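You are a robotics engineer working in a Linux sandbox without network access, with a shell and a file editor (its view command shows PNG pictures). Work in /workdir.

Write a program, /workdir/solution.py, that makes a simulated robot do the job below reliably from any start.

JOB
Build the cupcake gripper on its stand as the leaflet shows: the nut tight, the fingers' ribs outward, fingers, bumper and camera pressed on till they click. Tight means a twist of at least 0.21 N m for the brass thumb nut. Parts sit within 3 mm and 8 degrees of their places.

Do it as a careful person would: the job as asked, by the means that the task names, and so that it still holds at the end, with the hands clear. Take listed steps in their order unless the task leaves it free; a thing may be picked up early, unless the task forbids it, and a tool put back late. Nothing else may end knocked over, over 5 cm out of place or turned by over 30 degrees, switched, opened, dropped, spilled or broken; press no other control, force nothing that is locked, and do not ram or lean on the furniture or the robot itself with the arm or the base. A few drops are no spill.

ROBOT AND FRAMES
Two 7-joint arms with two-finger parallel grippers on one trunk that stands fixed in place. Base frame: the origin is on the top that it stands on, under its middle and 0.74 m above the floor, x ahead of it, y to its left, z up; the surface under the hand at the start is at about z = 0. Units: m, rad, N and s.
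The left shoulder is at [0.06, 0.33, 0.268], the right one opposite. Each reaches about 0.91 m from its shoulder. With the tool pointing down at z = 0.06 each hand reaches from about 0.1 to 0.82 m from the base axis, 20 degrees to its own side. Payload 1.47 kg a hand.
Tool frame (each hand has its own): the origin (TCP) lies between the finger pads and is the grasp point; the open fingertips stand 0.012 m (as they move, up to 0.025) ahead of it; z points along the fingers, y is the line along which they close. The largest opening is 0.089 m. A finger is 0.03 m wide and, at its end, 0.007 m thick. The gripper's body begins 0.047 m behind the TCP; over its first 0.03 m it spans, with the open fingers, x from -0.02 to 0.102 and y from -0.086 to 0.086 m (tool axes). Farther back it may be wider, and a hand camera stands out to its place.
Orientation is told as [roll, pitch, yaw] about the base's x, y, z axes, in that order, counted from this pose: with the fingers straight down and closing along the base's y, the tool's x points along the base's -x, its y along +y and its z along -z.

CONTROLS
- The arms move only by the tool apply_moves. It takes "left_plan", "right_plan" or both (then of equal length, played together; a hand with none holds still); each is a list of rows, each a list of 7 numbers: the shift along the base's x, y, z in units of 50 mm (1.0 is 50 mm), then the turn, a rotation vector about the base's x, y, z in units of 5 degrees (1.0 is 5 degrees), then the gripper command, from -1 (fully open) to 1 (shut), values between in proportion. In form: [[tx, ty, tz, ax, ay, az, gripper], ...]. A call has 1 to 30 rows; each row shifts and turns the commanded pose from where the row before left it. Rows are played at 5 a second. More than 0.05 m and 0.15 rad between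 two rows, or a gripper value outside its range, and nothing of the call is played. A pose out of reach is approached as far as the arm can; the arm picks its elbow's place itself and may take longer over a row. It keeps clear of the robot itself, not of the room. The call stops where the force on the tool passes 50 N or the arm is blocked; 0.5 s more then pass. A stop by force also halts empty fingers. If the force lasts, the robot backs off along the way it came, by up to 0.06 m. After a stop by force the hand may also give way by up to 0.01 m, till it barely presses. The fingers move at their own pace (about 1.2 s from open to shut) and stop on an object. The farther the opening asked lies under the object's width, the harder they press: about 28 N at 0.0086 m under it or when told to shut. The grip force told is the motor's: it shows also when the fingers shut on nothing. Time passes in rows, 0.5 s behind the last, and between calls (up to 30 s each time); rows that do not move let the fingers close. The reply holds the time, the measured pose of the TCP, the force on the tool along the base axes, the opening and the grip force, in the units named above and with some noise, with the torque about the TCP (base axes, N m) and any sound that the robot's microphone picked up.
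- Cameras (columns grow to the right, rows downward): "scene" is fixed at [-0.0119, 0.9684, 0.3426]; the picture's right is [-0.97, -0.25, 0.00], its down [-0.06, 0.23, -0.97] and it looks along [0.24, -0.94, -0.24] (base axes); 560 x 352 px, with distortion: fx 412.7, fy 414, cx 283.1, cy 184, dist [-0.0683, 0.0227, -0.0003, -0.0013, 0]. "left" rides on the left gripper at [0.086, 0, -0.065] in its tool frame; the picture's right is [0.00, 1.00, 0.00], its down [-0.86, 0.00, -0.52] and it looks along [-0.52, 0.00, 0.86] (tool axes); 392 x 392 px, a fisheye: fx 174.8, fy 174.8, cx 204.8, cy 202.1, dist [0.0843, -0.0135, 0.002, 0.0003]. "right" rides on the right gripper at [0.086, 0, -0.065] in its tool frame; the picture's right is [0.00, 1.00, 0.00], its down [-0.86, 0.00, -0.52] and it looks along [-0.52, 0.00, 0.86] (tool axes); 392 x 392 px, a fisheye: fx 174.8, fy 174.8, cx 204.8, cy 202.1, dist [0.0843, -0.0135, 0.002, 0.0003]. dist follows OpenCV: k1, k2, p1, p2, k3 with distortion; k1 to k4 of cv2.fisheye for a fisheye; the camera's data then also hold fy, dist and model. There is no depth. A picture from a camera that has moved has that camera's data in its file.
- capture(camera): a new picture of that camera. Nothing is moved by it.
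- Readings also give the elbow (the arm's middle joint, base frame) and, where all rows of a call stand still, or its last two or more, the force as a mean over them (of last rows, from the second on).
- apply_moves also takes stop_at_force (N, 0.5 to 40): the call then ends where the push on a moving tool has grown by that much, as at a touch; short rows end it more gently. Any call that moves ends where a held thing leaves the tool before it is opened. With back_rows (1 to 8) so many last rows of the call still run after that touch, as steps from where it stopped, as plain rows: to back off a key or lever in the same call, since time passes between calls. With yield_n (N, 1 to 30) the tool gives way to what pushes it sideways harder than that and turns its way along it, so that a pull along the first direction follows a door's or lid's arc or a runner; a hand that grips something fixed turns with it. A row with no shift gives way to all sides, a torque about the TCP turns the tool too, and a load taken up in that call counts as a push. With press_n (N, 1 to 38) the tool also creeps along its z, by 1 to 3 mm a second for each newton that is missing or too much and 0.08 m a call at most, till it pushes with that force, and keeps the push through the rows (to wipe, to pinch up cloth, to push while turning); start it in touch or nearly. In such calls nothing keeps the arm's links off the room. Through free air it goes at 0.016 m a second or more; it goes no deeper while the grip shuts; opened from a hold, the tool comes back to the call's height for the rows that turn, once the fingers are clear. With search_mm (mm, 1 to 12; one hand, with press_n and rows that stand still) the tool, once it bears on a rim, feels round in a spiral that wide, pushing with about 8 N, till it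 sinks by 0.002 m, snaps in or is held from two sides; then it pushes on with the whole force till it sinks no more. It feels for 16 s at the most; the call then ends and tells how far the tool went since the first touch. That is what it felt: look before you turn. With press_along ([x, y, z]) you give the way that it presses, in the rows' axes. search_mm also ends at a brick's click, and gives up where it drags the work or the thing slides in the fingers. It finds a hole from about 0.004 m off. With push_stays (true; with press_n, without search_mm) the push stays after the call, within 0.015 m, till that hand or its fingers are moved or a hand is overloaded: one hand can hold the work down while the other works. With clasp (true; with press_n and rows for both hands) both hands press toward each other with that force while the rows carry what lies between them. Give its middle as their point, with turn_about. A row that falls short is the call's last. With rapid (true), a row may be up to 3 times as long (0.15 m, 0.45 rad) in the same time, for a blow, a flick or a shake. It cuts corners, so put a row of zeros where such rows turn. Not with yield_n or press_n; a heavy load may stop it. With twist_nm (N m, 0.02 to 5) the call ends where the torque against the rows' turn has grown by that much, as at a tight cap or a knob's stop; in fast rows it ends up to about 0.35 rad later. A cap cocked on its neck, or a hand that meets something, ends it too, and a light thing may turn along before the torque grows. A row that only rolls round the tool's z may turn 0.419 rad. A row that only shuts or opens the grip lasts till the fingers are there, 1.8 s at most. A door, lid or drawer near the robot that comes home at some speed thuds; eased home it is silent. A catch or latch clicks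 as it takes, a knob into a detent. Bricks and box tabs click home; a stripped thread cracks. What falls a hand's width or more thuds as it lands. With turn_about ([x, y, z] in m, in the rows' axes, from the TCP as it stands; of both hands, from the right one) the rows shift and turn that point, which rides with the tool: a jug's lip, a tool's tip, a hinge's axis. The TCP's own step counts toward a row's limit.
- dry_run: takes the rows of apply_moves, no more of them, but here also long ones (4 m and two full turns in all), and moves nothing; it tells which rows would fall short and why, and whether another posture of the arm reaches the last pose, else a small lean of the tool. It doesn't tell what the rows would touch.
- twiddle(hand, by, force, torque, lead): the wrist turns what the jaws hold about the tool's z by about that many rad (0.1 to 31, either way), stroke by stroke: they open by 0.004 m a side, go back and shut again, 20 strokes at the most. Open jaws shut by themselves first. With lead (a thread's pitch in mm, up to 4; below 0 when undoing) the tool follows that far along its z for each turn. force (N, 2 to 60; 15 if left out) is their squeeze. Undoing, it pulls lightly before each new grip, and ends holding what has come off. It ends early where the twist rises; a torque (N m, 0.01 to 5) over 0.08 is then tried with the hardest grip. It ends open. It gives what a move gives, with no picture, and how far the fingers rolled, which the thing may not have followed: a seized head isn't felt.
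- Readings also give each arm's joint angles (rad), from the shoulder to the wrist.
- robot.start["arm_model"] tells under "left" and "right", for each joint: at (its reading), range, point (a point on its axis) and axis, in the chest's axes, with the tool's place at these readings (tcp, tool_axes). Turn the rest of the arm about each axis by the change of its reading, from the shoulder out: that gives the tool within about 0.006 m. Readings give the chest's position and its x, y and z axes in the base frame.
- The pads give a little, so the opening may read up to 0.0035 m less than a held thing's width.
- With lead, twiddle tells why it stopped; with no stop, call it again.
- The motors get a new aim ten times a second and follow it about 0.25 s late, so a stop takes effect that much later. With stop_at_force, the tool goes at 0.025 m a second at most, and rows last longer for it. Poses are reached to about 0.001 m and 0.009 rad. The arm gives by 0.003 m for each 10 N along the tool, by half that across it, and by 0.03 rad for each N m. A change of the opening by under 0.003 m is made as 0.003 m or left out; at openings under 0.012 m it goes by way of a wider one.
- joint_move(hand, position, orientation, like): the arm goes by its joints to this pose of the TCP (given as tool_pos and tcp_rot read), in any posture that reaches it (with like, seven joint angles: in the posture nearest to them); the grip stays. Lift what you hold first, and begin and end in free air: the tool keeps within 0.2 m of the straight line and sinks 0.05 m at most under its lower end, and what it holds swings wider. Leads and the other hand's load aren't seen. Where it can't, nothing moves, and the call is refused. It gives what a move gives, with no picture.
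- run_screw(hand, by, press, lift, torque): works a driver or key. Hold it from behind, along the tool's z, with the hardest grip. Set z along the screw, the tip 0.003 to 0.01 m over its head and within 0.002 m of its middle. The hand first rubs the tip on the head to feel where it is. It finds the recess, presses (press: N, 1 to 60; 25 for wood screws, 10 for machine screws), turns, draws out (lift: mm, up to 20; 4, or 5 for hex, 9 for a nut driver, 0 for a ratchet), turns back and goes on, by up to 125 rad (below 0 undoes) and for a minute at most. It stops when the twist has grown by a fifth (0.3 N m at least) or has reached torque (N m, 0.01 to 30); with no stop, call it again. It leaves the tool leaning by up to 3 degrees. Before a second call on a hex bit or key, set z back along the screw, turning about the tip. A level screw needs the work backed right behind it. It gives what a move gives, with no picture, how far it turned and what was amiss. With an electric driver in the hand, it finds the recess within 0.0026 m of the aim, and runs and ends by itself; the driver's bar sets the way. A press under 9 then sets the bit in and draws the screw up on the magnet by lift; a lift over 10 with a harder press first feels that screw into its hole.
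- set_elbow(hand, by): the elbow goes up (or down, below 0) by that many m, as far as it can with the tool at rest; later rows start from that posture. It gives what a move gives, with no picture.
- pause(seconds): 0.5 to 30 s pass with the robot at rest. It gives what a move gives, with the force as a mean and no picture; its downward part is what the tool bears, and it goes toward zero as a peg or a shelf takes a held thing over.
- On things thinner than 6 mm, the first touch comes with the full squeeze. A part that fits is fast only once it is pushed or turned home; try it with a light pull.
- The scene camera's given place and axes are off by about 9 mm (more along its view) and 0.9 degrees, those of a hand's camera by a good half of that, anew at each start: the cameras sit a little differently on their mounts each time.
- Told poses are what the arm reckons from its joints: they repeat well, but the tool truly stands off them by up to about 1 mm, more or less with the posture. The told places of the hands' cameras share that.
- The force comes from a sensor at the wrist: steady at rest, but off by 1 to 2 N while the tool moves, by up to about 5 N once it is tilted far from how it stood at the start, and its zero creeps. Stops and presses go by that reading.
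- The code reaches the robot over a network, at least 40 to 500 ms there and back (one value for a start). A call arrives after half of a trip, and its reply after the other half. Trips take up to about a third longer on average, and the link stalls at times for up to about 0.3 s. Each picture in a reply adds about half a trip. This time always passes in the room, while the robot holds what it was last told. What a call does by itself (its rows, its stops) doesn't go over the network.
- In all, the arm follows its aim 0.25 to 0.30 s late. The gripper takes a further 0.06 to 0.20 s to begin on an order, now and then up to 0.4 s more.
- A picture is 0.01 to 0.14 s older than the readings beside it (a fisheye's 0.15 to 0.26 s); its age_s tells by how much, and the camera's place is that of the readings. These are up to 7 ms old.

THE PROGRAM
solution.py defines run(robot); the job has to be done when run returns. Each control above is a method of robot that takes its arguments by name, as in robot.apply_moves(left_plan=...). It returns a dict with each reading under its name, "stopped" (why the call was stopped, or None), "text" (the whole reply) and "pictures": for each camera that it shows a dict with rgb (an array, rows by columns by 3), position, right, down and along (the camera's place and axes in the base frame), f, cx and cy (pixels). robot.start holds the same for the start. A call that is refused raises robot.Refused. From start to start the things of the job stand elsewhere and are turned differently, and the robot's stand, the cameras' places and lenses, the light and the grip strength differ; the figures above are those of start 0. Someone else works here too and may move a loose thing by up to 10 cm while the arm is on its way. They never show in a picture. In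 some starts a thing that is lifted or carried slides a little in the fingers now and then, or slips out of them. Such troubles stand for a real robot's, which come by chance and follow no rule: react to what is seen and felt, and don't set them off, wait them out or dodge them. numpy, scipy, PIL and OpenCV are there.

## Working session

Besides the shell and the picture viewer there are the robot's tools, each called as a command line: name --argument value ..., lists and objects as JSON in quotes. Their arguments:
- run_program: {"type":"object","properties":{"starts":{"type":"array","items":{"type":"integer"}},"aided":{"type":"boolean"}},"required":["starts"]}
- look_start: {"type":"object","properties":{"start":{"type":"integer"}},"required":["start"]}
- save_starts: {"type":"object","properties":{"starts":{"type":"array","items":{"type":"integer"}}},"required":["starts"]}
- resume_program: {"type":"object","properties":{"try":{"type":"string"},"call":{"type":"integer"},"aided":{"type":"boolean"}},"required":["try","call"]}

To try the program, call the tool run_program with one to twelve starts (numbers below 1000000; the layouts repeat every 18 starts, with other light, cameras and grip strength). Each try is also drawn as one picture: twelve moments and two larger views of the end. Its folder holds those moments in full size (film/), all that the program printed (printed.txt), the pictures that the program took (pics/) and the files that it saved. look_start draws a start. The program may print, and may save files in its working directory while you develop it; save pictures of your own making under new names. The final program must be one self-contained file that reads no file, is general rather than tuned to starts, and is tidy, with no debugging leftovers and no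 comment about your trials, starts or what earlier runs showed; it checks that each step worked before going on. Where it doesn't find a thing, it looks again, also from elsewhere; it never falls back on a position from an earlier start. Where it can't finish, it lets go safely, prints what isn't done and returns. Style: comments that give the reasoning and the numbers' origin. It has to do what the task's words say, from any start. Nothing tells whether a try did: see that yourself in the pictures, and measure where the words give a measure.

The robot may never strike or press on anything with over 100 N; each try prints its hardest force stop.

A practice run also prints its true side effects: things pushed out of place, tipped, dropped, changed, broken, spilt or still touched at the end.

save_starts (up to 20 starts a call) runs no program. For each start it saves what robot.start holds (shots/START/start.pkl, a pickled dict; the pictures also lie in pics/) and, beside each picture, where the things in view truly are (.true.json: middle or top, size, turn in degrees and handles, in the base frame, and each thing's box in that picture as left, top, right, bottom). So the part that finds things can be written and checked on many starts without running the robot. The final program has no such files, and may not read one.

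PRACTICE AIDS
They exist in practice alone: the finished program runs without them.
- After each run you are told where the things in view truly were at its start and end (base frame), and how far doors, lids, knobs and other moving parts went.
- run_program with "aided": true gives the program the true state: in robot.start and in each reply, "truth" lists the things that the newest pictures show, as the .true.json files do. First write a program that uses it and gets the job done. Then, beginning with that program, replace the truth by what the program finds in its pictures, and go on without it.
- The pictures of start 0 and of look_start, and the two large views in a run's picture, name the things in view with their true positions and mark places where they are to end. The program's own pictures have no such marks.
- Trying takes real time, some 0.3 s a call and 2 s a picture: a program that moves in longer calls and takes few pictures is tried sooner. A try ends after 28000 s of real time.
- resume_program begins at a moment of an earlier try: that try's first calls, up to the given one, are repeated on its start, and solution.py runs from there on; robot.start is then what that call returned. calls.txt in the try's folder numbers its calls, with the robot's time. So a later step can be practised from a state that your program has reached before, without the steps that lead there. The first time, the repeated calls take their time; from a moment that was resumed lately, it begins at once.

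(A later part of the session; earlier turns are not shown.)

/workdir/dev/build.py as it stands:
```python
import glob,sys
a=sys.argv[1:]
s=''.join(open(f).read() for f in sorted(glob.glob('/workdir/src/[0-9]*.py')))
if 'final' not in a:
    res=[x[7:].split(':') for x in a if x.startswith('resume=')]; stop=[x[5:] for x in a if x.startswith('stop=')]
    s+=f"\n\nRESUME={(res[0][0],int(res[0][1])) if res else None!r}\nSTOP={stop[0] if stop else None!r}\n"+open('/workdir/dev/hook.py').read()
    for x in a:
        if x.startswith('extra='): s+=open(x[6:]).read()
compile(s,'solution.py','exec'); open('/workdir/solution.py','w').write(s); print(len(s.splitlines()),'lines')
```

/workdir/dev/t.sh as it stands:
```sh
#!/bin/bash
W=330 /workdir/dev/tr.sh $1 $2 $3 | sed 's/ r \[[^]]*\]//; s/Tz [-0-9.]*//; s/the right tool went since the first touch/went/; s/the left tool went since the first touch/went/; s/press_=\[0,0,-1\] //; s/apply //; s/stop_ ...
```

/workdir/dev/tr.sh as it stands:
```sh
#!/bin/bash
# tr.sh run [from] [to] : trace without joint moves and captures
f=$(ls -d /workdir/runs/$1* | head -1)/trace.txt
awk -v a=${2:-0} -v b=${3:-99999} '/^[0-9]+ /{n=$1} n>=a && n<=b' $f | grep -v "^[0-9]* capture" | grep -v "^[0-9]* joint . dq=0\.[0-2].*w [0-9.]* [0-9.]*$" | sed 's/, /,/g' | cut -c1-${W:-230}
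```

resume_program --try "020_start24" --call 337 --aided true

```text
start 24: the program ran to its end; ended at 1185 s after 219 calls; force stops 0; side effects: none; picture: runs/021_start24/film.png
truly, at the start (base frame, m): orange cross hub middle [0.317, 0.178, 0.008], turned 91.0 degrees; white finger mount middle [0.382, 0.295, 0.019], turned -121.0 degrees; white finger mount middle [0.201, -0.044, 0.019], turned -112.0 degrees; white finger mount middle [0.191, -0.276, 0.019], turned -40.0 degrees; white finger mount middle [0.089, 0.055, 0.019], turned 19.0 degrees; red clamp disc middle [0.292, -0.295, 0.005], turned 0.0 degrees; brass thumb nut middle [0.27, -0.194, 0.008], turned -84.0 degrees; green palm bumper middle [0.396, 0.011, 0.009], turned 50.0 degrees; black camera middle [0.163, -0.334, 0.012], turned -5.0 degrees; blue finger middle [0.294, 0.01, 0.011], turned 92.0 degrees; blue finger middle [0.084, -0.079, 0.011], turned 140.0 degrees; blue finger middle [0.396, -0.286, 0.011], turned -67.0 degrees; blue finger middle [0.386, -0.398, 0.011], turned -134.0 degrees; cupcake gripper leaflet middle [0.559, -0.08, 0.133], turned -90.0 degrees
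truly, at the end (base frame, m): orange cross hub middle [0.29, -0.08, 0.074], turned 87.0 degrees; white finger mount middle [0.248, -0.078, 0.087], turned 178.0 degrees; white finger mount middle [0.332, -0.081, 0.087], turned -3.0 degrees; white finger mount middle [0.292, -0.038, 0.087], turned 88.0 degrees; white finger mount middle [0.288, -0.121, 0.087], turned -90.0 degrees; red clamp disc middle [0.29, -0.08, 0.091], turned 20.0 degrees; brass thumb nut middle [0.29, -0.08, 0.104], turned -109.0 degrees; green palm bumper middle [0.29, -0.08, 0.123], turned 5.0 degrees; black camera middle [0.163, -0.334, 0.012], turned -5.0 degrees; blue finger middle [0.333, -0.082, 0.136], turned -2.0 degrees; blue finger middle [0.247, -0.078, 0.136], turned 178.0 degrees; blue finger middle [0.288, -0.122, 0.136], turned -92.0 degrees; blue finger middle [0.292, -0.038, 0.136], turned 88.0 degrees
[550] Not finished: dev stop.
[555] calls 555 pics 27 cpu 24
```

```bash
cd /workdir && grep "^CHOSE\|HELD\|PRINT" runs/021_start24/trace.txt | cut -c1-170 | head -24; python3 dev/build.py resume=020_start22:512
```

```text
CHOSE finger@[294.6, 10.9, 11.2] y93 r2 d0.18 right pinch3 lean10 open89 cost0.6/0.0 final=False goal[308.0, 121.5, 12.3] cpu3
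    HELD finger@[340.0, 100.1, 61.0] y60 r2 d0.00 tilt92  truth[-1.0, -0.1, -1.0] yaw60.0 tilt92
CHOSE finger@[340.1, 100.1, 11.2] y59 r2 d0.16 left pinch1 lean26 open44 cost0.0/2.0 final=False goal[342.3, 158.7, 0.0] cpu6
    HELD finger@[340.0, 160.3, 88.5] y-30 r0 d0.00 tilt0  truth[1.0, -1.3, 1.5] yaw-29.0 tilt0
CHOSE finger@[340.5, 158.3, 38.5] y-28 r0 d0.15 right pinch0 lean0 open40 cost0.2/0.1 final=True goal[335.1, -80.6, 97.0] cpu8
    HELD finger@[332.5, -80.7, 152.9] y-2 r0 d0.00 tilt0  truth[0.5, 0.7, 0.1] yaw-2.0 tilt0
CHOSE finger@[84.0, -78.6, 11.2] y140 r2 d0.17 left pinch2 lean46 open38 cost2.6/0.2 final=False goal[337.7, 98.7, 0.0] cpu10
    HELD finger@[339.9, 99.8, 87.1] y-150 r0 d0.00 tilt0  truth[-0.9, 0.2, -0.1] yaw-150.0 tilt0
CHOSE finger@[337.4, 101.8, 38.5] y-147 r0 d0.17 left pinch0 lean0 open40 cost0.5/0.1 final=True goal[245.2, -77.2, 97.0] cpu12
    HELD finger@[249.0, -77.2, 151.9] y178 r0 d0.00 tilt0  truth[0.0, -0.8, 1.1] yaw177.0 tilt1
CHOSE finger@[395.6, -285.1, 11.2] y-67 r2 d0.18 left pinch1 lean26 open44 cost0.5/2.1 final=False goal[342.3, 98.7, 0.0] cpu14
    HELD finger@[339.7, 100.1, 87.6] y-30 r0 d0.00 tilt0  truth[0.3, -2.1, 1.4] yaw-30.0 tilt1
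CHOSE finger@[339.4, 97.6, 38.5] y-29 r0 d0.15 left pinch0 lean0 open40 cost0.3/0.1 final=True goal[288.5, -123.8, 97.0] cpu17
    HELD finger@[288.5, -121.2, 152.6] y-92 r0 d0.00 tilt0  truth[-0.5, -0.8, 0.4] yaw-92.0 tilt0
CHOSE finger@[387.0, -396.3, 11.2] y-135 r2 d0.15 left pinch1 lean26 open44 cost1.4/2.3 final=False goal[321.3, -297.7, 0.0] cpu20
    HELD finger@[319.5, -300.0, 88.3] y60 r0 d0.00 tilt0  truth[1.5, 0.0, 0.7] yaw60.0 tilt1
CHOSE finger@[321.8, -299.7, 38.5] y62 r0 d0.15 left pinch0 lean0 open40 cost0.4/0.1 final=True goal[292.2, -33.9, 97.0] cpu22
    HELD finger@[292.1, -36.6, 152.7] y87 r0 d0.00 tilt0  truth[-0.1, -0.4, 0.3] yaw87.0 tilt0
PRINT Not finished: dev stop.
PRINT calls 555 pics 27 cpu 24
2201 lines
```

resume_program --try "020_start22" --call 512 --aided true

```text
start 22: the program ran to its end; ended at 1229 s after 103 calls; force stops 0; side effects: none; picture: runs/022_start22/film.png
truly, at the start (base frame, m): orange cross hub middle [0.401, 0.194, 0.008], turned -44.0 degrees; white finger mount middle [0.172, 0.146, 0.019], turned -104.0 degrees; white finger mount middle [0.125, -0.099, 0.019], turned -177.0 degrees; white finger mount middle [0.25, -0.139, 0.019], turned 116.0 degrees; white finger mount middle [0.439, -0.052, 0.019], turned 137.0 degrees; red clamp disc middle [0.23, -0.235, 0.005], turned 85.0 degrees; brass thumb nut middle [0.299, -0.232, 0.008], turned 50.0 degrees; green palm bumper middle [0.513, -0.437, 0.009], turned -125.0 degrees; black camera middle [0.377, -0.362, 0.012], turned 138.0 degrees; blue finger middle [0.21, -0.379, 0.011], turned 107.0 degrees; blue finger middle [0.474, -0.326, 0.011], turned 35.0 degrees; blue finger middle [0.212, -0.475, 0.011], turned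 -153.0 degrees; blue finger middle [0.416, -0.474, 0.011], turned -86.0 degrees; cupcake gripper leaflet middle [0.609, -0.05, 0.133], turned -92.0 degrees; parts board middle [0.25, 0.155, 0.008], turned -90.0 degrees
truly, at the end (base frame, m): orange cross hub middle [0.34, -0.08, 0.074], turned -89.0 degrees; white finger mount middle [0.382, -0.078, 0.087], turned 1.0 degrees; white finger mount middle [0.341, -0.121, 0.087], turned -88.0 degrees; white finger mount middle [0.299, -0.08, 0.087], turned -179.0 degrees; white finger mount middle [0.34, -0.038, 0.087], turned 91.0 degrees; red clamp disc middle [0.34, -0.08, 0.091], turned 103.0 degrees; brass thumb nut middle [0.34, -0.08, 0.104], turned 25.0 degrees; green palm bumper middle [0.34, -0.08, 0.123], turned -77.0 degrees; black camera middle [0.284, -0.136, 0.062], turned 75.0 degrees; blue finger middle [0.383, -0.078, 0.136], turned 1.0 degrees; blue finger middle [0.34, -0.037, 0.136], turned 91.0 degrees; blue finger middle [0.298, -0.081, 0.136], turned -178.0 degrees; blue finger middle [0.342, -0.122, 0.136], turned -88.0 degrees
[591] Trying again: the camera is not where it was.
[610] The gripper is built.
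[615] calls 615 pics 15 cpu 15
```

```bash
cd /workdir && python3 dev/build.py
```

```text
2201 lines
```

run_program --starts '[18,21,29,30,31,33,34,35,40,42,50,41]' --aided true

```text
start 18: the program ran to its end; ended at 1498 s after 669 calls; force stops 0; side effects: none; picture: runs/023_start18/film.png
truly, at the start (base frame, m): orange cross hub middle [0.393, 0.222, 0.008], turned 82.0 degrees; white finger mount middle [0.118, 0.465, 0.019], turned -123.0 degrees; white finger mount middle [0.351, 0.345, 0.019], turned 111.0 degrees; white finger mount middle [0.454, 0.088, 0.019], turned 90.0 degrees; white finger mount middle [0.196, 0.14, 0.019], turned 57.0 degrees; red clamp disc middle [0.116, -0.035, 0.005], turned -21.0 degrees; brass thumb nut middle [0.506, -0.17, 0.008], turned 98.0 degrees; green palm bumper middle [0.423, -0.167, 0.009], turned 175.0 degrees; black camera middle [0.429, -0.019, 0.012], turned -115.0 degrees; blue finger middle [0.129, 0.041, 0.011], turned -88.0 degrees; blue finger middle [0.351, -0.359, 0.011], turned 60.0 degrees; blue finger middle [0.33, -0.051, 0.011], turned -160.0 degrees; blue finger middle [0.216, -0.102, 0.011], turned 107.0 degrees; cupcake gripper leaflet middle [0.608, 0.083, 0.133], turned -90.0 degrees; parts board middle [0.25, 0.305, 0.008], turned -90.0 degrees
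truly, at the end (base frame, m): orange cross hub middle [0.34, 0.071, 0.074], turned 90.0 degrees; white finger mount middle [0.299, 0.07, 0.087], turned 180.0 degrees; white finger mount middle [0.34, 0.029, 0.087], turned -90.0 degrees; white finger mount middle [0.34, 0.112, 0.087], turned 90.0 degrees; white finger mount middle [0.382, 0.071, 0.087], turned 0.0 degrees; red clamp disc middle [0.34, 0.07, 0.091], turned 56.0 degrees; brass thumb nut middle [0.34, 0.07, 0.104], turned 132.0 degrees; green palm bumper middle [0.34, 0.07, 0.123], turned -167.0 degrees; black camera middle [0.284, 0.014, 0.062], turned -20.0 degrees; blue finger middle [0.383, 0.071, 0.136], turned 0.0 degrees; blue finger middle [0.34, 0.113, 0.136], turned 90.0 degrees; blue finger middle [0.34, 0.028, 0.136], turned -90.0 degrees; blue finger middle [0.298, 0.07, 0.136], turned 179.0 degrees
[246] Trying again: the nut is no longer held as it was.
[377] Trying again: the finger has slid by 12 mm in the jaws.
[552] Trying again: the right arm stopped on its way: stopped (right hand): the held thing left the tool; the commanded pose is now the measured one.
[597] Trying again: the finger has slid by 5 mm in the jaws.
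[663] The gripper is built.
[669] calls 669 pics 98 cpu 69

start 21: the program ran to its end; ended at 1345 s after 566 calls; force stops 0; side effects: none; picture: runs/023_start21/film.png
truly, at the start (base frame, m): orange cross hub middle [0.407, 0.241, 0.008], turned 105.0 degrees; white finger mount middle [0.266, 0.167, 0.019], turned 22.0 degrees; white finger mount middle [0.41, 0.389, 0.019], turned -117.0 degrees; white finger mount middle [0.104, 0.133, 0.019], turned -178.0 degrees; white finger mount middle [0.18, 0.076, 0.019], turned -159.0 degrees; red clamp disc middle [0.248, -0.075, 0.005], turned 20.0 degrees; brass thumb nut middle [0.424, -0.03, 0.008], turned 177.0 degrees; green palm bumper middle [0.123, -0.016, 0.009], turned 80.0 degrees; black camera middle [0.224, 0.014, 0.012], turned -171.0 degrees; blue finger middle [0.212, -0.158, 0.011], turned 64.0 degrees; blue finger middle [0.436, -0.142, 0.011], turned -111.0 degrees; blue finger middle [0.458, 0.069, 0.011], turned -42.0 degrees; blue finger middle [0.34, -0.078, 0.011], turned -179.0 degrees; cupcake gripper leaflet middle [0.609, 0.07, 0.133], turned -90.0 degrees; parts board middle [0.25, 0.305, 0.008], turned -90.0 degrees
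truly, at the end (base frame, m): orange cross hub middle [0.34, 0.07, 0.074], turned 90.0 degrees; white finger mount middle [0.382, 0.07, 0.087], turned 0.0 degrees; white finger mount middle [0.34, 0.028, 0.087], turned -90.0 degrees; white finger mount middle [0.34, 0.111, 0.087], turned 90.0 degrees; white finger mount middle [0.299, 0.07, 0.087], turned -180.0 degrees; red clamp disc middle [0.34, 0.07, 0.091], turned 34.0 degrees; brass thumb nut middle [0.34, 0.07, 0.104], turned 135.0 degrees; green palm bumper middle [0.34, 0.07, 0.123], turned 100.0 degrees; black camera middle [0.284, 0.014, 0.062], turned 138.0 degrees; blue finger middle [0.34, 0.112, 0.136], turned 90.0 degrees; blue finger middle [0.383, 0.069, 0.136], turned 0.0 degrees; blue finger middle [0.34, 0.027, 0.136], turned -90.0 degrees; blue finger middle [0.298, 0.07, 0.136], turned 180.0 degrees
[61] Trying again: the mount is not where it was.
[174] Trying again: the nut is not where it was.
[186] Trying again: the nut is not where it was.
[189] Trying again: the nut is not where it was.
[194] Trying again: the nut is not where it was.
[206] Trying again: the nut is not where it was.
[522] Trying again: the camera is not where it was.
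[560] The gripper is built.
[565] calls 565 pics 85 cpu 76

start 29: the program ran to its end; ended at 1369 s after 638 calls; force stops 0; side effects: none; picture: runs/023_start29/film.png
truly, at the start (base frame, m): orange cross hub middle [0.161, 0.173, 0.008], turned 51.0 degrees; white finger mount middle [-0.092, 0.079, 0.019], turned -14.0 degrees; white finger mount middle [0.13, -0.069, 0.019], turned -108.0 degrees; white finger mount middle [0.129, -0.162, 0.019], turned -62.0 degrees; white finger mount middle [0.184, -0.035, 0.019], turned -53.0 degrees; red clamp disc middle [0.337, -0.066, 0.005], turned 100.0 degrees; brass thumb nut middle [0.66, -0.021, 0.008], turned 98.0 degrees; green palm bumper middle [0.338, -0.223, 0.009], turned 27.0 degrees; black camera middle [0.443, -0.193, 0.012], turned 23.0 degrees; blue finger middle [0.221, -0.121, 0.011], turned 169.0 degrees; blue finger middle [0.561, -0.159, 0.011], turned -48.0 degrees; blue finger middle [0.454, -0.364, 0.011], turned -27.0 degrees; blue finger middle [0.414, -0.008, 0.011], turned -49.0 degrees; cupcake gripper leaflet middle [0.452, 0.197, 0.133], turned -45.0 degrees
truly, at the end (base frame, m): orange cross hub middle [0.262, 0.007, 0.074], turned 45.0 degrees; white finger mount middle [0.232, 0.036, 0.087], turned 136.0 degrees; white finger mount middle [0.232, -0.023, 0.087], turned -134.0 degrees; white finger mount middle [0.292, 0.036, 0.087], turned 45.0 degrees; white finger mount middle [0.291, -0.022, 0.087], turned -45.0 degrees; red clamp disc middle [0.262, 0.008, 0.091], turned 102.0 degrees; brass thumb nut middle [0.262, 0.007, 0.104], turned 82.0 degrees; green palm bumper middle [0.262, 0.007, 0.123], turned 21.0 degrees; black camera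 middle [0.262, -0.072, 0.062], turned 30.0 degrees; blue finger middle [0.292, -0.023, 0.136], turned -45.0 degrees; blue finger middle [0.292, 0.037, 0.136], turned 46.0 degrees; blue finger middle [0.232, 0.037, 0.136], turned 136.0 degrees; blue finger middle [0.232, -0.024, 0.136], turned -135.0 degrees
[93] Trying again: the mount is not where it was.
[116] Trying again: the mount is not where it was.
[191] Trying again: the mount is not where it was.
[583] Trying again: the camera is not where it was.
[609] Trying again: the camera is not where it was.
[631] The gripper is built.
[637] calls 637 pics 89 cpu 142

start 30: the program ran to its end; ended at 1591 s after 699 calls; force stops 0; side effects: none; picture: runs/023_start30/film.png
truly, at the start (base frame, m): orange cross hub middle [0.495, 0.158, 0.008], turned 102.0 degrees; white finger mount middle [0.49, 0.488, 0.019], turned -155.0 degrees; white finger mount middle [0.374, 0.328, 0.019], turned -97.0 degrees; white finger mount middle [0.692, 0.242, 0.019], turned 170.0 degrees; white finger mount middle [0.282, 0.031, 0.019], turned -127.0 degrees; red clamp disc middle [0.297, 0.175, 0.005], turned 33.0 degrees; brass thumb nut middle [0.232, 0.246, 0.008], turned -56.0 degrees; green palm bumper middle [0.216, 0.107, 0.009], turned -168.0 degrees; black camera middle [0.2, -0.23, 0.012], turned 80.0 degrees; blue finger middle [0.33, -0.027, 0.011], turned -158.0 degrees; blue finger middle [0.022, 0.188, 0.011], turned 106.0 degrees; blue finger middle [0.017, -0.131, 0.011], turned -112.0 degrees; blue finger middle [0.209, -0.074, 0.011], turned 28.0 degrees; cupcake gripper leaflet middle [0.551, -0.098, 0.133], turned -135.0 degrees; parts board middle [0.463, 0.322, 0.008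], turned -135.0 degrees
truly, at the end (base frame, m): orange cross hub middle [0.361, 0.092, 0.074], turned 135.0 degrees; white finger mount middle [0.332, 0.063, 0.087], turned -135.0 degrees; white finger mount middle [0.332, 0.121, 0.087], turned 135.0 degrees; white finger mount middle [0.391, 0.063, 0.087], turned -45.0 degrees; red clamp disc middle [0.361, 0.092, 0.091], turned 2.0 degrees; brass thumb nut middle [0.361, 0.092, 0.104], turned -126.0 degrees; green palm bumper middle [0.361, 0.092, 0.123], turned -170.0 degrees; black camera middle [0.281, 0.092, 0.062], turned -91.0 degrees; blue finger middle [0.331, 0.122, 0.136], turned 135.0 degrees; blue finger middle [0.392, 0.062, 0.136], turned -45.0 degrees; blue finger middle [0.392, 0.122, 0.136], turned 46.0 degrees; blue finger middle [0.331, 0.063, 0.136], turned -135.0 degrees
[493] Trying again: the jaws shut to 0.0 mm on the finger.
[693] The gripper is built.
[699] calls 699 pics 101 cpu 370

start 31: the program ran to its end; ended at 1312 s after 646 calls; force stops 0; side effects: none; picture: runs/023_start31/film.png
truly, at the start (base frame, m): orange cross hub middle [0.397, 0.107, 0.008], turned -42.0 degrees; white finger mount middle [0.334, 0.277, 0.019], turned 19.0 degrees; white finger mount middle [0.541, 0.256, 0.019], turned -89.0 degrees; white finger mount middle [0.177, 0.175, 0.019], turned -5.0 degrees; white finger mount middle [0.428, -0.031, 0.019], turned 65.0 degrees; red clamp disc middle [0.571, -0.363, 0.005], turned 99.0 degrees; brass thumb nut middle [0.296, -0.234, 0.008], turned -95.0 degrees; green palm bumper middle [0.411, -0.287, 0.009], turned -170.0 degrees; black camera middle [0.23, 0.002, 0.012], turned 175.0 degrees; blue finger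 middle [0.202, -0.109, 0.011], turned 61.0 degrees; blue finger middle [0.399, -0.183, 0.011], turned 19.0 degrees; blue finger middle [0.329, -0.151, 0.011], turned -147.0 degrees; blue finger middle [0.15, -0.232, 0.011], turned -135.0 degrees; cupcake gripper leaflet middle [0.609, -0.03, 0.133], turned -90.0 degrees
truly, at the end (base frame, m): orange cross hub middle [0.34, -0.03, 0.074], turned -90.0 degrees; white finger mount middle [0.34, -0.071, 0.087], turned -91.0 degrees; white finger mount middle [0.298, -0.03, 0.087], turned -180.0 degrees; white finger mount middle [0.382, -0.03, 0.087], turned 0.0 degrees; white finger mount middle [0.34, 0.011, 0.087], turned 90.0 degrees; red clamp disc middle [0.34, -0.03, 0.091], turned 147.0 degrees; brass thumb nut middle [0.34, -0.03, 0.104], turned -120.0 degrees; green palm bumper middle [0.34, -0.03, 0.123], turned -156.0 degrees; black camera middle [0.284, -0.086, 0.062], turned -40.0 degrees; blue finger middle [0.383, -0.03, 0.136], turned 0.0 degrees; blue finger middle [0.297, -0.03, 0.136], turned -180.0 degrees; blue finger middle [0.34, -0.072, 0.136], turned -91.0 degrees; blue finger middle [0.34, 0.012, 0.136], turned 90.0 degrees
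[177] Trying again: the mount has slid by 5 mm in the jaws.
[251] Trying again: the nut is not where it was.
[254] Trying again: the nut is not where it was.
[536] Trying again: the camera is not where it was.
[555] Trying again: the hand touched something on its way in.
[572] Trying again: the hand touched something on its way in.
[641] The gripper is built.
[646] calls 646 pics 93 cpu 92

start 33: the program ran to its end; ended at 1709 s after 842 calls; force stops 0; side effects: none; picture: runs/023_start33/film.png
truly, at the start (base frame, m): orange cross hub middle [0.288, 0.044, 0.008], turned 176.0 degrees; white finger mount middle [0.1, -0.198, 0.019], turned -172.0 degrees; white finger mount middle [0.138, 0.207, 0.019], turned 90.0 degrees; white finger mount middle [0.045, 0.141, 0.019], turned -59.0 degrees; white finger mount middle [0.019, -0.183, 0.019], turned -98.0 degrees; red clamp disc middle [0.71, -0.155, 0.005], turned -146.0 degrees; brass thumb nut middle [0.226, -0.184, 0.008], turned -118.0 degrees; green palm bumper middle [0.549, -0.393, 0.009], turned 172.0 degrees; black camera middle [0.581, -0.217, 0.012], turned 129.0 degrees; blue finger middle [0.607, -0.508, 0.011], turned -86.0 degrees; blue finger middle [0.518, -0.231, 0.011], turned 41.0 degrees; blue finger middle [0.782, -0.242, 0.011], turned 21.0 degrees; blue finger middle [0.405, -0.537, 0.011], turned -167.0 degrees; cupcake gripper leaflet middle [0.571, 0.072, 0.133], turned -45.0 degrees; parts board middle [0.173, -0.032, 0.008], turned -45.0 degrees
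truly, at the end (base frame, m): orange cross hub middle [0.403, -0.134, 0.074], turned 134.0 degrees; white finger mount middle [0.374, -0.164, 0.087], turned -136.0 degrees; white finger mount middle [0.432, -0.165, 0.087], turned -46.0 degrees; white finger mount middle [0.433, -0.105, 0.087], turned 45.0 degrees; white finger mount middle [0.375, -0.105, 0.087], turned 134.0 degrees; red clamp disc middle [0.403, -0.134, 0.091], turned -22.0 degrees; brass thumb nut middle [0.403, -0.134, 0.104], turned -125.0 degrees; green palm bumper middle [0.403, -0.134, 0.123], turned -161.0 degrees; black camera middle [0.403, -0.214, 0.062], turned -94.0 degrees; blue finger middle [0.374, -0.105, 0.136], turned 134.0 degrees; blue finger middle [0.433, -0.165, 0.136], turned -46.0 degrees; blue finger middle [0.434, -0.105, 0.136], turned 44.0 degrees; blue finger middle [0.373, -0.164, 0.136], turned -135.0 degrees; scrap tray middle [-0.332, 0.672, 0.015], turned -45.0 degrees
[96] Trying again: the left arm stopped on its way: it fell short.
[99] Trying again: the left arm stopped on its way: it fell short.
[160] Trying again: the mount is not where it was.
[238] Trying again: the mount has slid by 23 mm in the jaws.
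[260] Trying again: the mount has slid by 20 mm in the jaws.
[287] Trying again: the mount has slid by 18 mm in the jaws.
[310] Trying again: the mount has slid by 21 mm in the jaws.
[334] Trying again: the mount has slid by 18 mm in the jaws.
[359] Trying again: the mount has slid by 21 mm in the jaws.
[384] Trying again: the mount has slid by 17 mm in the jaws.
[407] Trying again: the mount has slid by 20 mm in the jaws.
[836] The gripper is built.
[840] calls 840 pics 118 cpu 105

start 34: the program ran to its end; ended at 1556 s after 743 calls; force stops 0; side effects: none; picture: runs/023_start34/film.png
truly, at the start (base frame, m): orange cross hub middle [0.447, 0.127, 0.008], turned -170.0 degrees; white finger mount middle [0.188, 0.138, 0.019], turned -18.0 degrees; white finger mount middle [0.138, 0.016, 0.019], turned 88.0 degrees; white finger mount middle [0.337, 0.22, 0.019], turned -100.0 degrees; white finger mount middle [0.186, -0.247, 0.019], turned -95.0 degrees; red clamp disc middle [0.245, -0.433, 0.005], turned 115.0 degrees; brass thumb nut middle [0.434, -0.335, 0.008], turned -132.0 degrees; green palm bumper middle [0.165, -0.341, 0.009], turned 14.0 degrees; black camera middle [0.302, -0.287, 0.012], turned -103.0 degrees; blue finger middle [0.367, -0.473, 0.011], turned 89.0 degrees; blue finger middle [0.441, -0.188, 0.011], turned -11.0 degrees; blue finger middle [0.156, -0.138, 0.011], turned -174.0 degrees; blue finger middle [0.356, -0.358, 0.011], turned 8.0 degrees; cupcake gripper leaflet middle [0.59, -0.182, 0.133], turned -90.0 degrees; parts board middle [0.25, 0.055, 0.008], turned -90.0 degrees
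truly, at the end (base frame, m): orange cross hub middle [0.34, -0.18, 0.074], turned -180.0 degrees; white finger mount middle [0.299, -0.179, 0.087], turned -180.0 degrees; red clamp disc middle [0.339, -0.18, 0.091], turned -156.0 degrees; green palm bumper middle [0.34, -0.18, 0.123], turned 28.0 degrees; black camera middle [0.241, -0.4, 0.012], turned 179.0 degrees; blue finger middle [0.298, -0.179, 0.136], turned -179.0 degrees; blue finger middle [0.339, -0.222, 0.136], turned -90.0 degrees; blue finger middle [0.382, -0.18, 0.136], turned 0.0 degrees; blue finger middle [0.34, -0.137, 0.136], turned 90.0 degrees
[270] Trying again: the arm fell short.
[595] Trying again: the camera is not where it was.
[605] Trying again: the camera is not where it was.
[615] Trying again: the camera is not where it was.
[624] Trying again: the camera is not where it was.
[633] Trying again: the camera is not where it was.
[644] Trying again: the camera is not where it was.
[653] Trying again: the camera is not where it was.
[662] Trying again: the camera is not where it was.
[672] Trying again: the camera is not where it was.
[683] Trying again: the camera is not where it was.
[694] Trying again: the camera is not where it was.
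[705] Trying again: the camera is not where it was.
[716] Trying again: the camera is not where it was.
[727] Trying again: the camera is not where it was.
[736] Trying again: the camera is not where it was.
[736] Not finished: the camera would not go into its place.
[743] calls 743 pics 93 cpu 141

start 35: the program ran to its end; ended at 608 s after 280 calls; force stops 0; side effects: none; picture: runs/023_start35/film.png
truly, at the start (base frame, m): orange cross hub middle [0.346, 0.283, 0.008], turned -117.0 degrees; white finger mount middle [0.075, 0.142, 0.019], turned -25.0 degrees; white finger mount middle [0.344, 0.423, 0.019], turned 31.0 degrees; white finger mount middle [0.138, 0.185, 0.019], turned 93.0 degrees; white finger mount middle [0.103, 0.433, 0.019], turned 29.0 degrees; red clamp disc middle [0.355, -0.122, 0.005], turned -151.0 degrees; brass thumb nut middle [0.229, 0.002, 0.008], turned -169.0 degrees; green palm bumper middle [0.2, -0.061, 0.009], turned 157.0 degrees; black camera middle [0.016, -0.122, 0.012], turned -158.0 degrees; blue finger middle [0.262, -0.212, 0.011], turned 63.0 degrees; blue finger middle [0.123, -0.054, 0.011], turned -56.0 degrees; blue finger middle [0.418, 0.032, 0.011], turned -1.0 degrees; blue finger middle [0.301, -0.021, 0.011], turned -18.0 degrees; cupcake gripper leaflet middle [0.559, 0.12, 0.133], turned -90.0 degrees; parts board middle [0.2, 0.355, 0.008], turned -90.0 degrees
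truly, at the end (base frame, m): orange cross hub middle [0.29, 0.12, 0.074], turned -90.0 degrees; white finger mount middle [0.29, 0.078, 0.087], turned -90.0 degrees; white finger mount middle [0.332, 0.119, 0.087], turned 0.0 degrees; white finger mount middle [0.249, 0.12, 0.087], turned -180.0 degrees; white finger mount middle [0.34, 0.32, 0.019], turned 30.0 degrees; red clamp disc middle [0.355, -0.122, 0.005], turned -151.0 degrees; brass thumb nut middle [0.229, 0.002, 0.008], turned -169.0 degrees; green palm bumper middle [0.2, -0.061, 0.009], turned 157.0 degrees; black camera middle [0.016, -0.122, 0.012], turned -158.0 degrees; blue finger middle [0.262, -0.212, 0.011], turned 63.0 degrees; blue finger middle [0.123, -0.054, 0.011], turned -56.0 degrees; blue finger middle [0.418, 0.032, 0.011], turned -1.0 degrees; blue finger middle [0.301, -0.021, 0.011], turned -18.0 degrees
[126] Trying again: the mount is not where it was.
[151] Trying again: the mount is not where it was.
[157] Trying again: the mount is not where it was.
[163] Trying again: the mount is not where it was.
[170] Trying again: the mount is not where it was.
[177] Trying again: the mount is not where it was.
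[184] Trying again: the mount is not where it was.
[190] Trying again: the mount is not where it was.
[197] Trying again: the mount is not where it was.
[204] Trying again: the mount is not where it was.
[211] Trying again: the mount is not where it was.
[220] Trying again: the mount is not where it was.
[228] Trying again: the mount is not where it was.
[237] Trying again: the mount is not where it was.
[245] Trying again: the mount is not where it was.
[253] Trying again: the mount is not where it was.
[276] Not finished: the mount would not go into its place.
[280] calls 280 pics 63 cpu 86

start 40: the program ran to its end; ended at 1851 s after 841 calls; force stops 0; side effects: none; picture: runs/023_start40/film.png
truly, at the start (base frame, m): orange cross hub middle [0.401, 0.194, 0.008], turned -44.0 degrees; white finger mount middle [0.172, 0.146, 0.019], turned -104.0 degrees; white finger mount middle [0.125, -0.099, 0.019], turned -177.0 degrees; white finger mount middle [0.25, -0.139, 0.019], turned 116.0 degrees; white finger mount middle [0.439, -0.052, 0.019], turned 137.0 degrees; red clamp disc middle [0.23, -0.235, 0.005], turned 85.0 degrees; brass thumb nut middle [0.299, -0.232, 0.008], turned 50.0 degrees; green palm bumper middle [0.513, -0.437, 0.009], turned -125.0 degrees; black camera middle [0.377, -0.362, 0.012], turned 138.0 degrees; blue finger middle [0.21, -0.379, 0.011], turned 107.0 degrees; blue finger middle [0.474, -0.326, 0.011], turned 35.0 degrees; blue finger middle [0.212, -0.475, 0.011], turned -153.0 degrees; blue finger middle [0.416, -0.474, 0.011], turned -86.0 degrees; cupcake gripper leaflet middle [0.609, -0.05, 0.133], turned -92.0 degrees; parts board middle [0.25, 0.155, 0.008], turned -90.0 degrees
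truly, at the end (base frame, m): orange cross hub middle [0.34, -0.08, 0.074], turned -91.0 degrees; white finger mount middle [0.382, -0.081, 0.087], turned -1.0 degrees; white finger mount middle [0.339, -0.122, 0.087], turned -90.0 degrees; white finger mount middle [0.299, -0.08, 0.087], turned 179.0 degrees; red clamp disc middle [0.34, -0.08, 0.091], turned 101.0 degrees; brass thumb nut middle [0.34, -0.08, 0.104], turned 26.0 degrees; green palm bumper middle [0.34, -0.08, 0.123], turned -78.0 degrees; black camera middle [0.284, -0.136, 0.062], turned 74.0 degrees; blue finger middle [0.34, -0.123, 0.136], turned -92.0 degrees; blue finger middle [0.383, -0.081, 0.136], turned -1.0 degrees; blue finger middle [0.341, -0.037, 0.136], turned 89.0 degrees; blue finger middle [0.298, -0.08, 0.136], turned 178.0 degrees
[793] Trying again: the camera is not where it was.
[835] The gripper is built.
[841] calls 841 pics 128 cpu 187

start 42: the program ran to its end; ended at 1333 s after 626 calls; force stops 0; side effects: none; picture: runs/023_start42/film.png
truly, at the start (base frame, m): orange cross hub middle [0.317, 0.178, 0.008], turned 91.0 degrees; white finger mount middle [0.382, 0.295, 0.019], turned -121.0 degrees; white finger mount middle [0.201, -0.044, 0.019], turned -112.0 degrees; white finger mount middle [0.191, -0.276, 0.019], turned -40.0 degrees; white finger mount middle [0.089, 0.055, 0.019], turned 19.0 degrees; red clamp disc middle [0.292, -0.296, 0.005], turned 0.0 degrees; brass thumb nut middle [0.27, -0.194, 0.008], turned -84.0 degrees; green palm bumper middle [0.396, 0.01, 0.009], turned 50.0 degrees; black camera middle [0.163, -0.334, 0.012], turned -5.0 degrees; blue finger middle [0.294, 0.01, 0.011], turned 92.0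 degrees; blue finger middle [0.084, -0.079, 0.011], turned 140.0 degrees; blue finger middle [0.396, -0.286, 0.011], turned -67.0 degrees; blue finger middle [0.386, -0.398, 0.011], turned -134.0 degrees; cupcake gripper leaflet middle [0.559, -0.08, 0.133], turned -90.0 degrees; parts board middle [0.2, 0.155, 0.008], turned -90.0 degrees
truly, at the end (base frame, m): orange cross hub middle [0.29, -0.08, 0.074], turned 89.0 degrees; white finger mount middle [0.248, -0.08, 0.087], turned -180.0 degrees; white finger mount middle [0.331, -0.08, 0.087], turned 0.0 degrees; white finger mount middle [0.291, -0.038, 0.087], turned 89.0 degrees; white finger mount middle [0.289, -0.122, 0.087], turned -90.0 degrees; red clamp disc middle [0.29, -0.08, 0.091], turned 19.0 degrees; brass thumb nut middle [0.29, -0.08, 0.104], turned -108.0 degrees; green palm bumper middle [0.29, -0.08, 0.123], turned 5.0 degrees; black camera middle [0.234, -0.136, 0.062], turned 69.0 degrees; blue finger middle [0.332, -0.08, 0.136], turned 0.0 degrees; blue finger middle [0.29, -0.037, 0.136], turned 90.0 degrees; blue finger middle [0.289, -0.123, 0.136], turned -91.0 degrees; blue finger middle [0.248, -0.08, 0.136], turned 179.0 degrees
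[130] Trying again: the arm fell short.
[141] Trying again: the arm fell short.
[189] Trying again: there is less room at the mount than it seemed.
[452] Trying again: the finger is not where it was.
[619] The gripper is built.
[625] calls 625 pics 89 cpu 74

start 50: the program ran to its end; ended at 1564 s after 746 calls; force stops 0; side effects: none; picture: runs/023_start50/film.png
truly, at the start (base frame, m): orange cross hub middle [0.392, 0.194, 0.008], turned 143.0 degrees; white finger mount middle [0.094, 0.015, 0.019], turned 59.0 degrees; white finger mount middle [0.173, 0.156, 0.019], turned -53.0 degrees; white finger mount middle [0.156, -0.024, 0.019], turned 95.0 degrees; white finger mount middle [0.233, -0.088, 0.019], turned 134.0 degrees; red clamp disc middle [0.259, -0.255, 0.005], turned -26.0 degrees; brass thumb nut middle [0.379, -0.537, 0.008], turned 56.0 degrees; green palm bumper middle [0.442, -0.355, 0.009], turned -137.0 degrees; black camera middle [0.122, -0.098, 0.012], turned 88.0 degrees; blue finger middle [0.45, -0.201, 0.011], turned 0.0 degrees; blue finger middle [0.143, -0.223, 0.011], turned -27.0 degrees; blue finger middle [0.449, -0.106, 0.011], turned 156.0 degrees; blue finger middle [0.357, -0.302, 0.011], turned -124.0 degrees; parts board middle [0.25, 0.105, 0.008], turned -90.0 degrees; cupcake gripper leaflet middle [0.605, -0.101, 0.133], turned -87.0 degrees
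truly, at the end (base frame, m): orange cross hub middle [0.34, -0.13, 0.074], turned 90.0 degrees; white finger mount middle [0.341, -0.172, 0.087], turned -90.0 degrees; white finger mount middle [0.382, -0.131, 0.087], turned 1.0 degrees; white finger mount middle [0.3, -0.131, 0.087], turned -180.0 degrees; white finger mount middle [0.341, -0.088, 0.087], turned 91.0 degrees; red clamp disc middle [0.34, -0.13, 0.091], turned -14.0 degrees; brass thumb nut middle [0.34, -0.13, 0.104], turned 98.0 degrees; green palm bumper middle [0.34, -0.13, 0.123], turned -98.0 degrees; black camera middle [0.284, -0.186, 0.062], turned 48.0 degrees; blue finger middle [0.341, -0.173, 0.136], turned -90.0 degrees; blue finger middle [0.299, -0.13, 0.136], turned -180.0 degrees; blue finger middle [0.383, -0.131, 0.136], turned 0.0 degrees; blue finger middle [0.341, -0.088, 0.136], turned 90.0 degrees
[217] Trying again: the mount is not where it was.
[257] Trying again: the right arm stopped on its way: stopped (right hand): the held thing left the tool; the commanded pose is now the measured one.
[292] Trying again: the mount is not where it was.
[334] Trying again: the mount has slid by 5 mm in the jaws.
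[455] Trying again: the bumper is not where it was.
[740] The gripper is built.
[746] calls 746 pics 114 cpu 130

start 41: the program ran to its end; ended at 1103 s after 539 calls; force stops 0; side effects: none; picture: runs/023_start41/film.png
truly, at the start (base frame, m): orange cross hub middle [0.391, 0.173, 0.008], turned -110.0 degrees; white finger mount middle [0.195, 0.255, 0.019], turned 90.0 degrees; white finger mount middle [0.379, 0.344, 0.019], turned -176.0 degrees; white finger mount middle [0.279, 0.402, 0.019], turned 118.0 degrees; white finger mount middle [0.432, -0.152, 0.019], turned -23.0 degrees; red clamp disc middle [0.292, -0.162, 0.005], turned -158.0 degrees; brass thumb nut middle [0.174, -0.251, 0.008], turned -18.0 degrees; green palm bumper middle [0.267, -0.293, 0.009], turned -175.0 degrees; black camera middle [0.256, -0.386, 0.012], turned -140.0 degrees; blue finger middle [0.089, -0.14, 0.011], turned 44.0 degrees; blue finger middle [0.4, -0.34, 0.011], turned -90.0 degrees; blue finger middle [0.177, -0.05, 0.011], turned -43.0 degrees; blue finger middle [0.412, -0.443, 0.011], turned -103.0 degrees; cupcake gripper leaflet middle [0.599, -0.034, 0.133], turned -89.0 degrees; parts board middle [0.25, 0.205, 0.008], turned -90.0 degrees
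truly, at the end (base frame, m): orange cross hub middle [0.34, -0.03, 0.074], turned -90.0 degrees; white finger mount middle [0.341, 0.012, 0.087], turned 89.0 degrees; white finger mount middle [0.299, -0.03, 0.087], turned 180.0 degrees; white finger mount middle [0.34, -0.072, 0.087], turned -89.0 degrees; white finger mount middle [0.382, -0.03, 0.087], turned 0.0 degrees; red clamp disc middle [0.34, -0.03, 0.091], turned -144.0 degrees; brass thumb nut middle [0.34, -0.03, 0.104], turned -18.0 degrees; green palm bumper middle [0.34, -0.03, 0.123], turned -161.0 degrees; black camera middle [0.284, -0.086, 0.062], turned 105.0 degrees; blue finger middle [0.34, -0.073, 0.136], turned -90.0 degrees; blue finger middle [0.341, 0.013, 0.136], turned 89.0 degrees; blue finger middle [0.383, -0.03, 0.136], turned 0.0 degrees; blue finger middle [0.298, -0.03, 0.136], turned 179.0 degrees
[136] Trying again: the mount is not where it was.
[209] Trying again: the arm fell short.
[531] The gripper is built.
[537] calls 537 pics 76 cpu 54
```

```bash
cd /workdir && dev/t.sh 023_start34 570 635 | grep -v "^[0-9]* [lr] " | cut -c1-200; echo; dev/t.sh 023_start35 120 172 | grep -v "^[0-9]* [lr] " | cut -c1-200
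```

```text
    ~ camera@[302.3,-286.0,12.0] y167 r1 d0.18 by 1.7  truth[-0.3,-1.0,-0.0] yaw-103.0 tilt90
    HELD camera@[239.8,-399.4,62.5] y170 r1 d0.00 tilt90  truth[0.2,-0.6,-0.5] yaw180.0 tilt90
    ~ camera@[240.7,-399.6,12.0] y90 r1 d0.18 by 1.3  truth[0.3,-0.4,-0.0] yaw179.0 tilt90
STATE 589 camera
CHOSE camera@[240.7,-399.6,12.0] y90 r1 d0.18 left pinch0 lean35 open44 cost2.2/1.8 final=False goal[160.0,-160.0,0.0] cpu74
    ~ camera@[240.5,-408.6,12.0] y-164 r1 d0.18 by 54.7  truth[0.5,8.6,-0.0] yaw179.0 tilt90
PRINT Trying again: the camera is not where it was.
STATE 595 camera
CHOSE camera@[240.5,-408.6,12.0] y-164 r1 d0.18 right pinch0 lean45 open44 cost2.0/0.1 final=False goal[340.0,-400.0,0.0] cpu75
    ~ camera@[241.0,-399.7,12.0] y161 r1 d0.17 by 54.7  truth[-0.0,-0.3,-0.0] yaw179.0 tilt90
PRINT Trying again: the camera is not where it was.
STATE 605 camera
CHOSE camera@[241.0,-399.7,12.0] y161 r1 d0.17 left pinch0 lean35 open44 cost2.2/1.8 final=False goal[160.0,-160.0,0.0] cpu79
    ~ camera@[241.1,-407.5,12.0] y-164 r1 d0.17 by 53.6  truth[-0.1,7.5,-0.0] yaw179.0 tilt90
PRINT Trying again: the camera is not where it was.
STATE 615 camera
CHOSE camera@[241.1,-407.5,12.0] y-164 r1 d0.17 right pinch0 lean45 open44 cost2.1/0.1 final=False goal[340.0,-400.0,0.0] cpu81
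    ~ camera@[241.0,-399.8,12.0] y161 r1 d0.17 by 53.5  truth[-0.0,-0.2,-0.0] yaw179.0 tilt90
PRINT Trying again: the camera is not where it was.
STATE 624 camera
CHOSE camera@[241.0,-399.8,12.0] y161 r1 d0.17 left pinch0 lean35 open44 cost2.3/1.8 final=False goal[160.0,-160.0,0.0] cpu85
    ~ camera@[241.1,-406.6,12.0] y-164 r1 d0.18 by 52.7  truth[-0.1,6.6,-0.0] yaw179.0 tilt90
PRINT Trying again: the camera is not where it was.
STATE 633 camera
CHOSE camera@[241.1,-406.6,12.0] y-164 r1 d0.18 right pinch0 lean45 open44 cost2.1/0.1 final=False goal[340.0,-400.0,0.0] cpu87

    ~ mount@[342.4,422.7,19.0] y31 r0 d0.17 by 4.2  truth[1.6,0.3,0.0] yaw31.0 tilt0
PRINT Trying again: the mount is not where it was.
STATE 126 mount
CHOSE mount@[342.4,422.7,19.0] y31 r0 d0.17 left pinch0 lean0 open44 cost1.2/0.6 final=True goal[334.4,120.7,68.0] cpu27
    ~ mount@[342.4,422.6,19.0] y31 r0 d0.17 by 0.3  truth[1.6,0.4,0.0] yaw31.0 tilt0
    HELD mount@[331.6,121.2,107.8] y0 r0 d0.00 tilt0  truth[0.4,-1.2,0.2] yaw0.0 tilt0
    + new disc@[356.6,-121.9,4.5] y0 r0 d0.33  truth[-1.6,-0.1,0.5] yaw-151.0 tilt0
INSPECT True mount@[331.6,120.7,87.0] y0 r0 d0.17 [0.91 1.  ]  truth[0.4,-1.7,-0.0] yaw0.0 tilt0 hub hub@[289.4,120.3,73.5] y0 r0 d0.16  truth[0.6,-0.3,0.5] yaw-90.0 tilt
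STATE 144 mount
    ~ mount@[102.5,431.0,19.0] y31 r0 d0.20 by 9.6  truth[0.5,2.0,0.0] yaw29.0 tilt0
CHOSE mount@[102.5,431.0,19.0] y31 r0 d0.20 left pinch0 lean35 open44 cost1.3/0.2 final=False goal[342.4,321.4,0.0] cpu30
    - lost mount@[-312.5,280.4,19.0] y90 r0 d0.38
    - lost camera@[-178.5,486.1,12.0] y72 r1 d0.47
    ~ mount@[74.6,408.4,11.7] y-168 r1 d0.16 by 87.8  truth[28.4,24.6,7.3] yaw29.0 tilt0
PRINT Trying again: the mount is not where it was.
STATE 151 mount
    ~ mount@[102.8,431.3,19.0] y30 r0 d0.20 by 88.2  truth[0.2,1.7,0.0] yaw29.0 tilt0
CHOSE mount@[102.8,431.3,19.0] y30 r0 d0.20 left pinch0 lean35 open44 cost1.3/0.2 final=False goal[342.4,321.4,0.0] cpu34
    ~ mount@[73.7,408.6,11.8] y-167 r1 d0.16 by 88.9  truth[29.3,24.4,7.2] yaw29.0 tilt0
PRINT Trying again: the mount is not where it was.
STATE 157 mount
    ~ mount@[102.9,431.2,19.0] y30 r0 d0.20 by 89.0  truth[0.1,1.8,0.0] yaw29.0 tilt0
CHOSE mount@[102.9,431.2,19.0] y30 r0 d0.20 left pinch0 lean35 open44 cost1.3/0.2 final=False goal[342.4,321.4,0.0] cpu38
    ~ mount@[72.8,407.8,11.7] y-169 r1 d0.17 by 90.0  truth[30.2,25.2,7.3] yaw29.0 tilt0
PRINT Trying again: the mount is not where it was.
STATE 163 mount
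    ~ mount@[103.4,431.5,19.0] y30 r0 d0.20 by 90.5  truth[-0.4,1.5,0.0] yaw29.0 tilt0
CHOSE mount@[103.4,431.5,19.0] y30 r0 d0.20 left pinch0 lean35 open44 cost1.2/0.2 final=False goal[342.4,321.4,0.0] cpu42
    ~ mount@[74.5,408.7,11.8] y-167 r1 d0.16 by 88.8  truth[28.5,24.3,7.2] yaw29.0 tilt0
PRINT Trying again: the mount is not where it was.
STATE 170 mount
```

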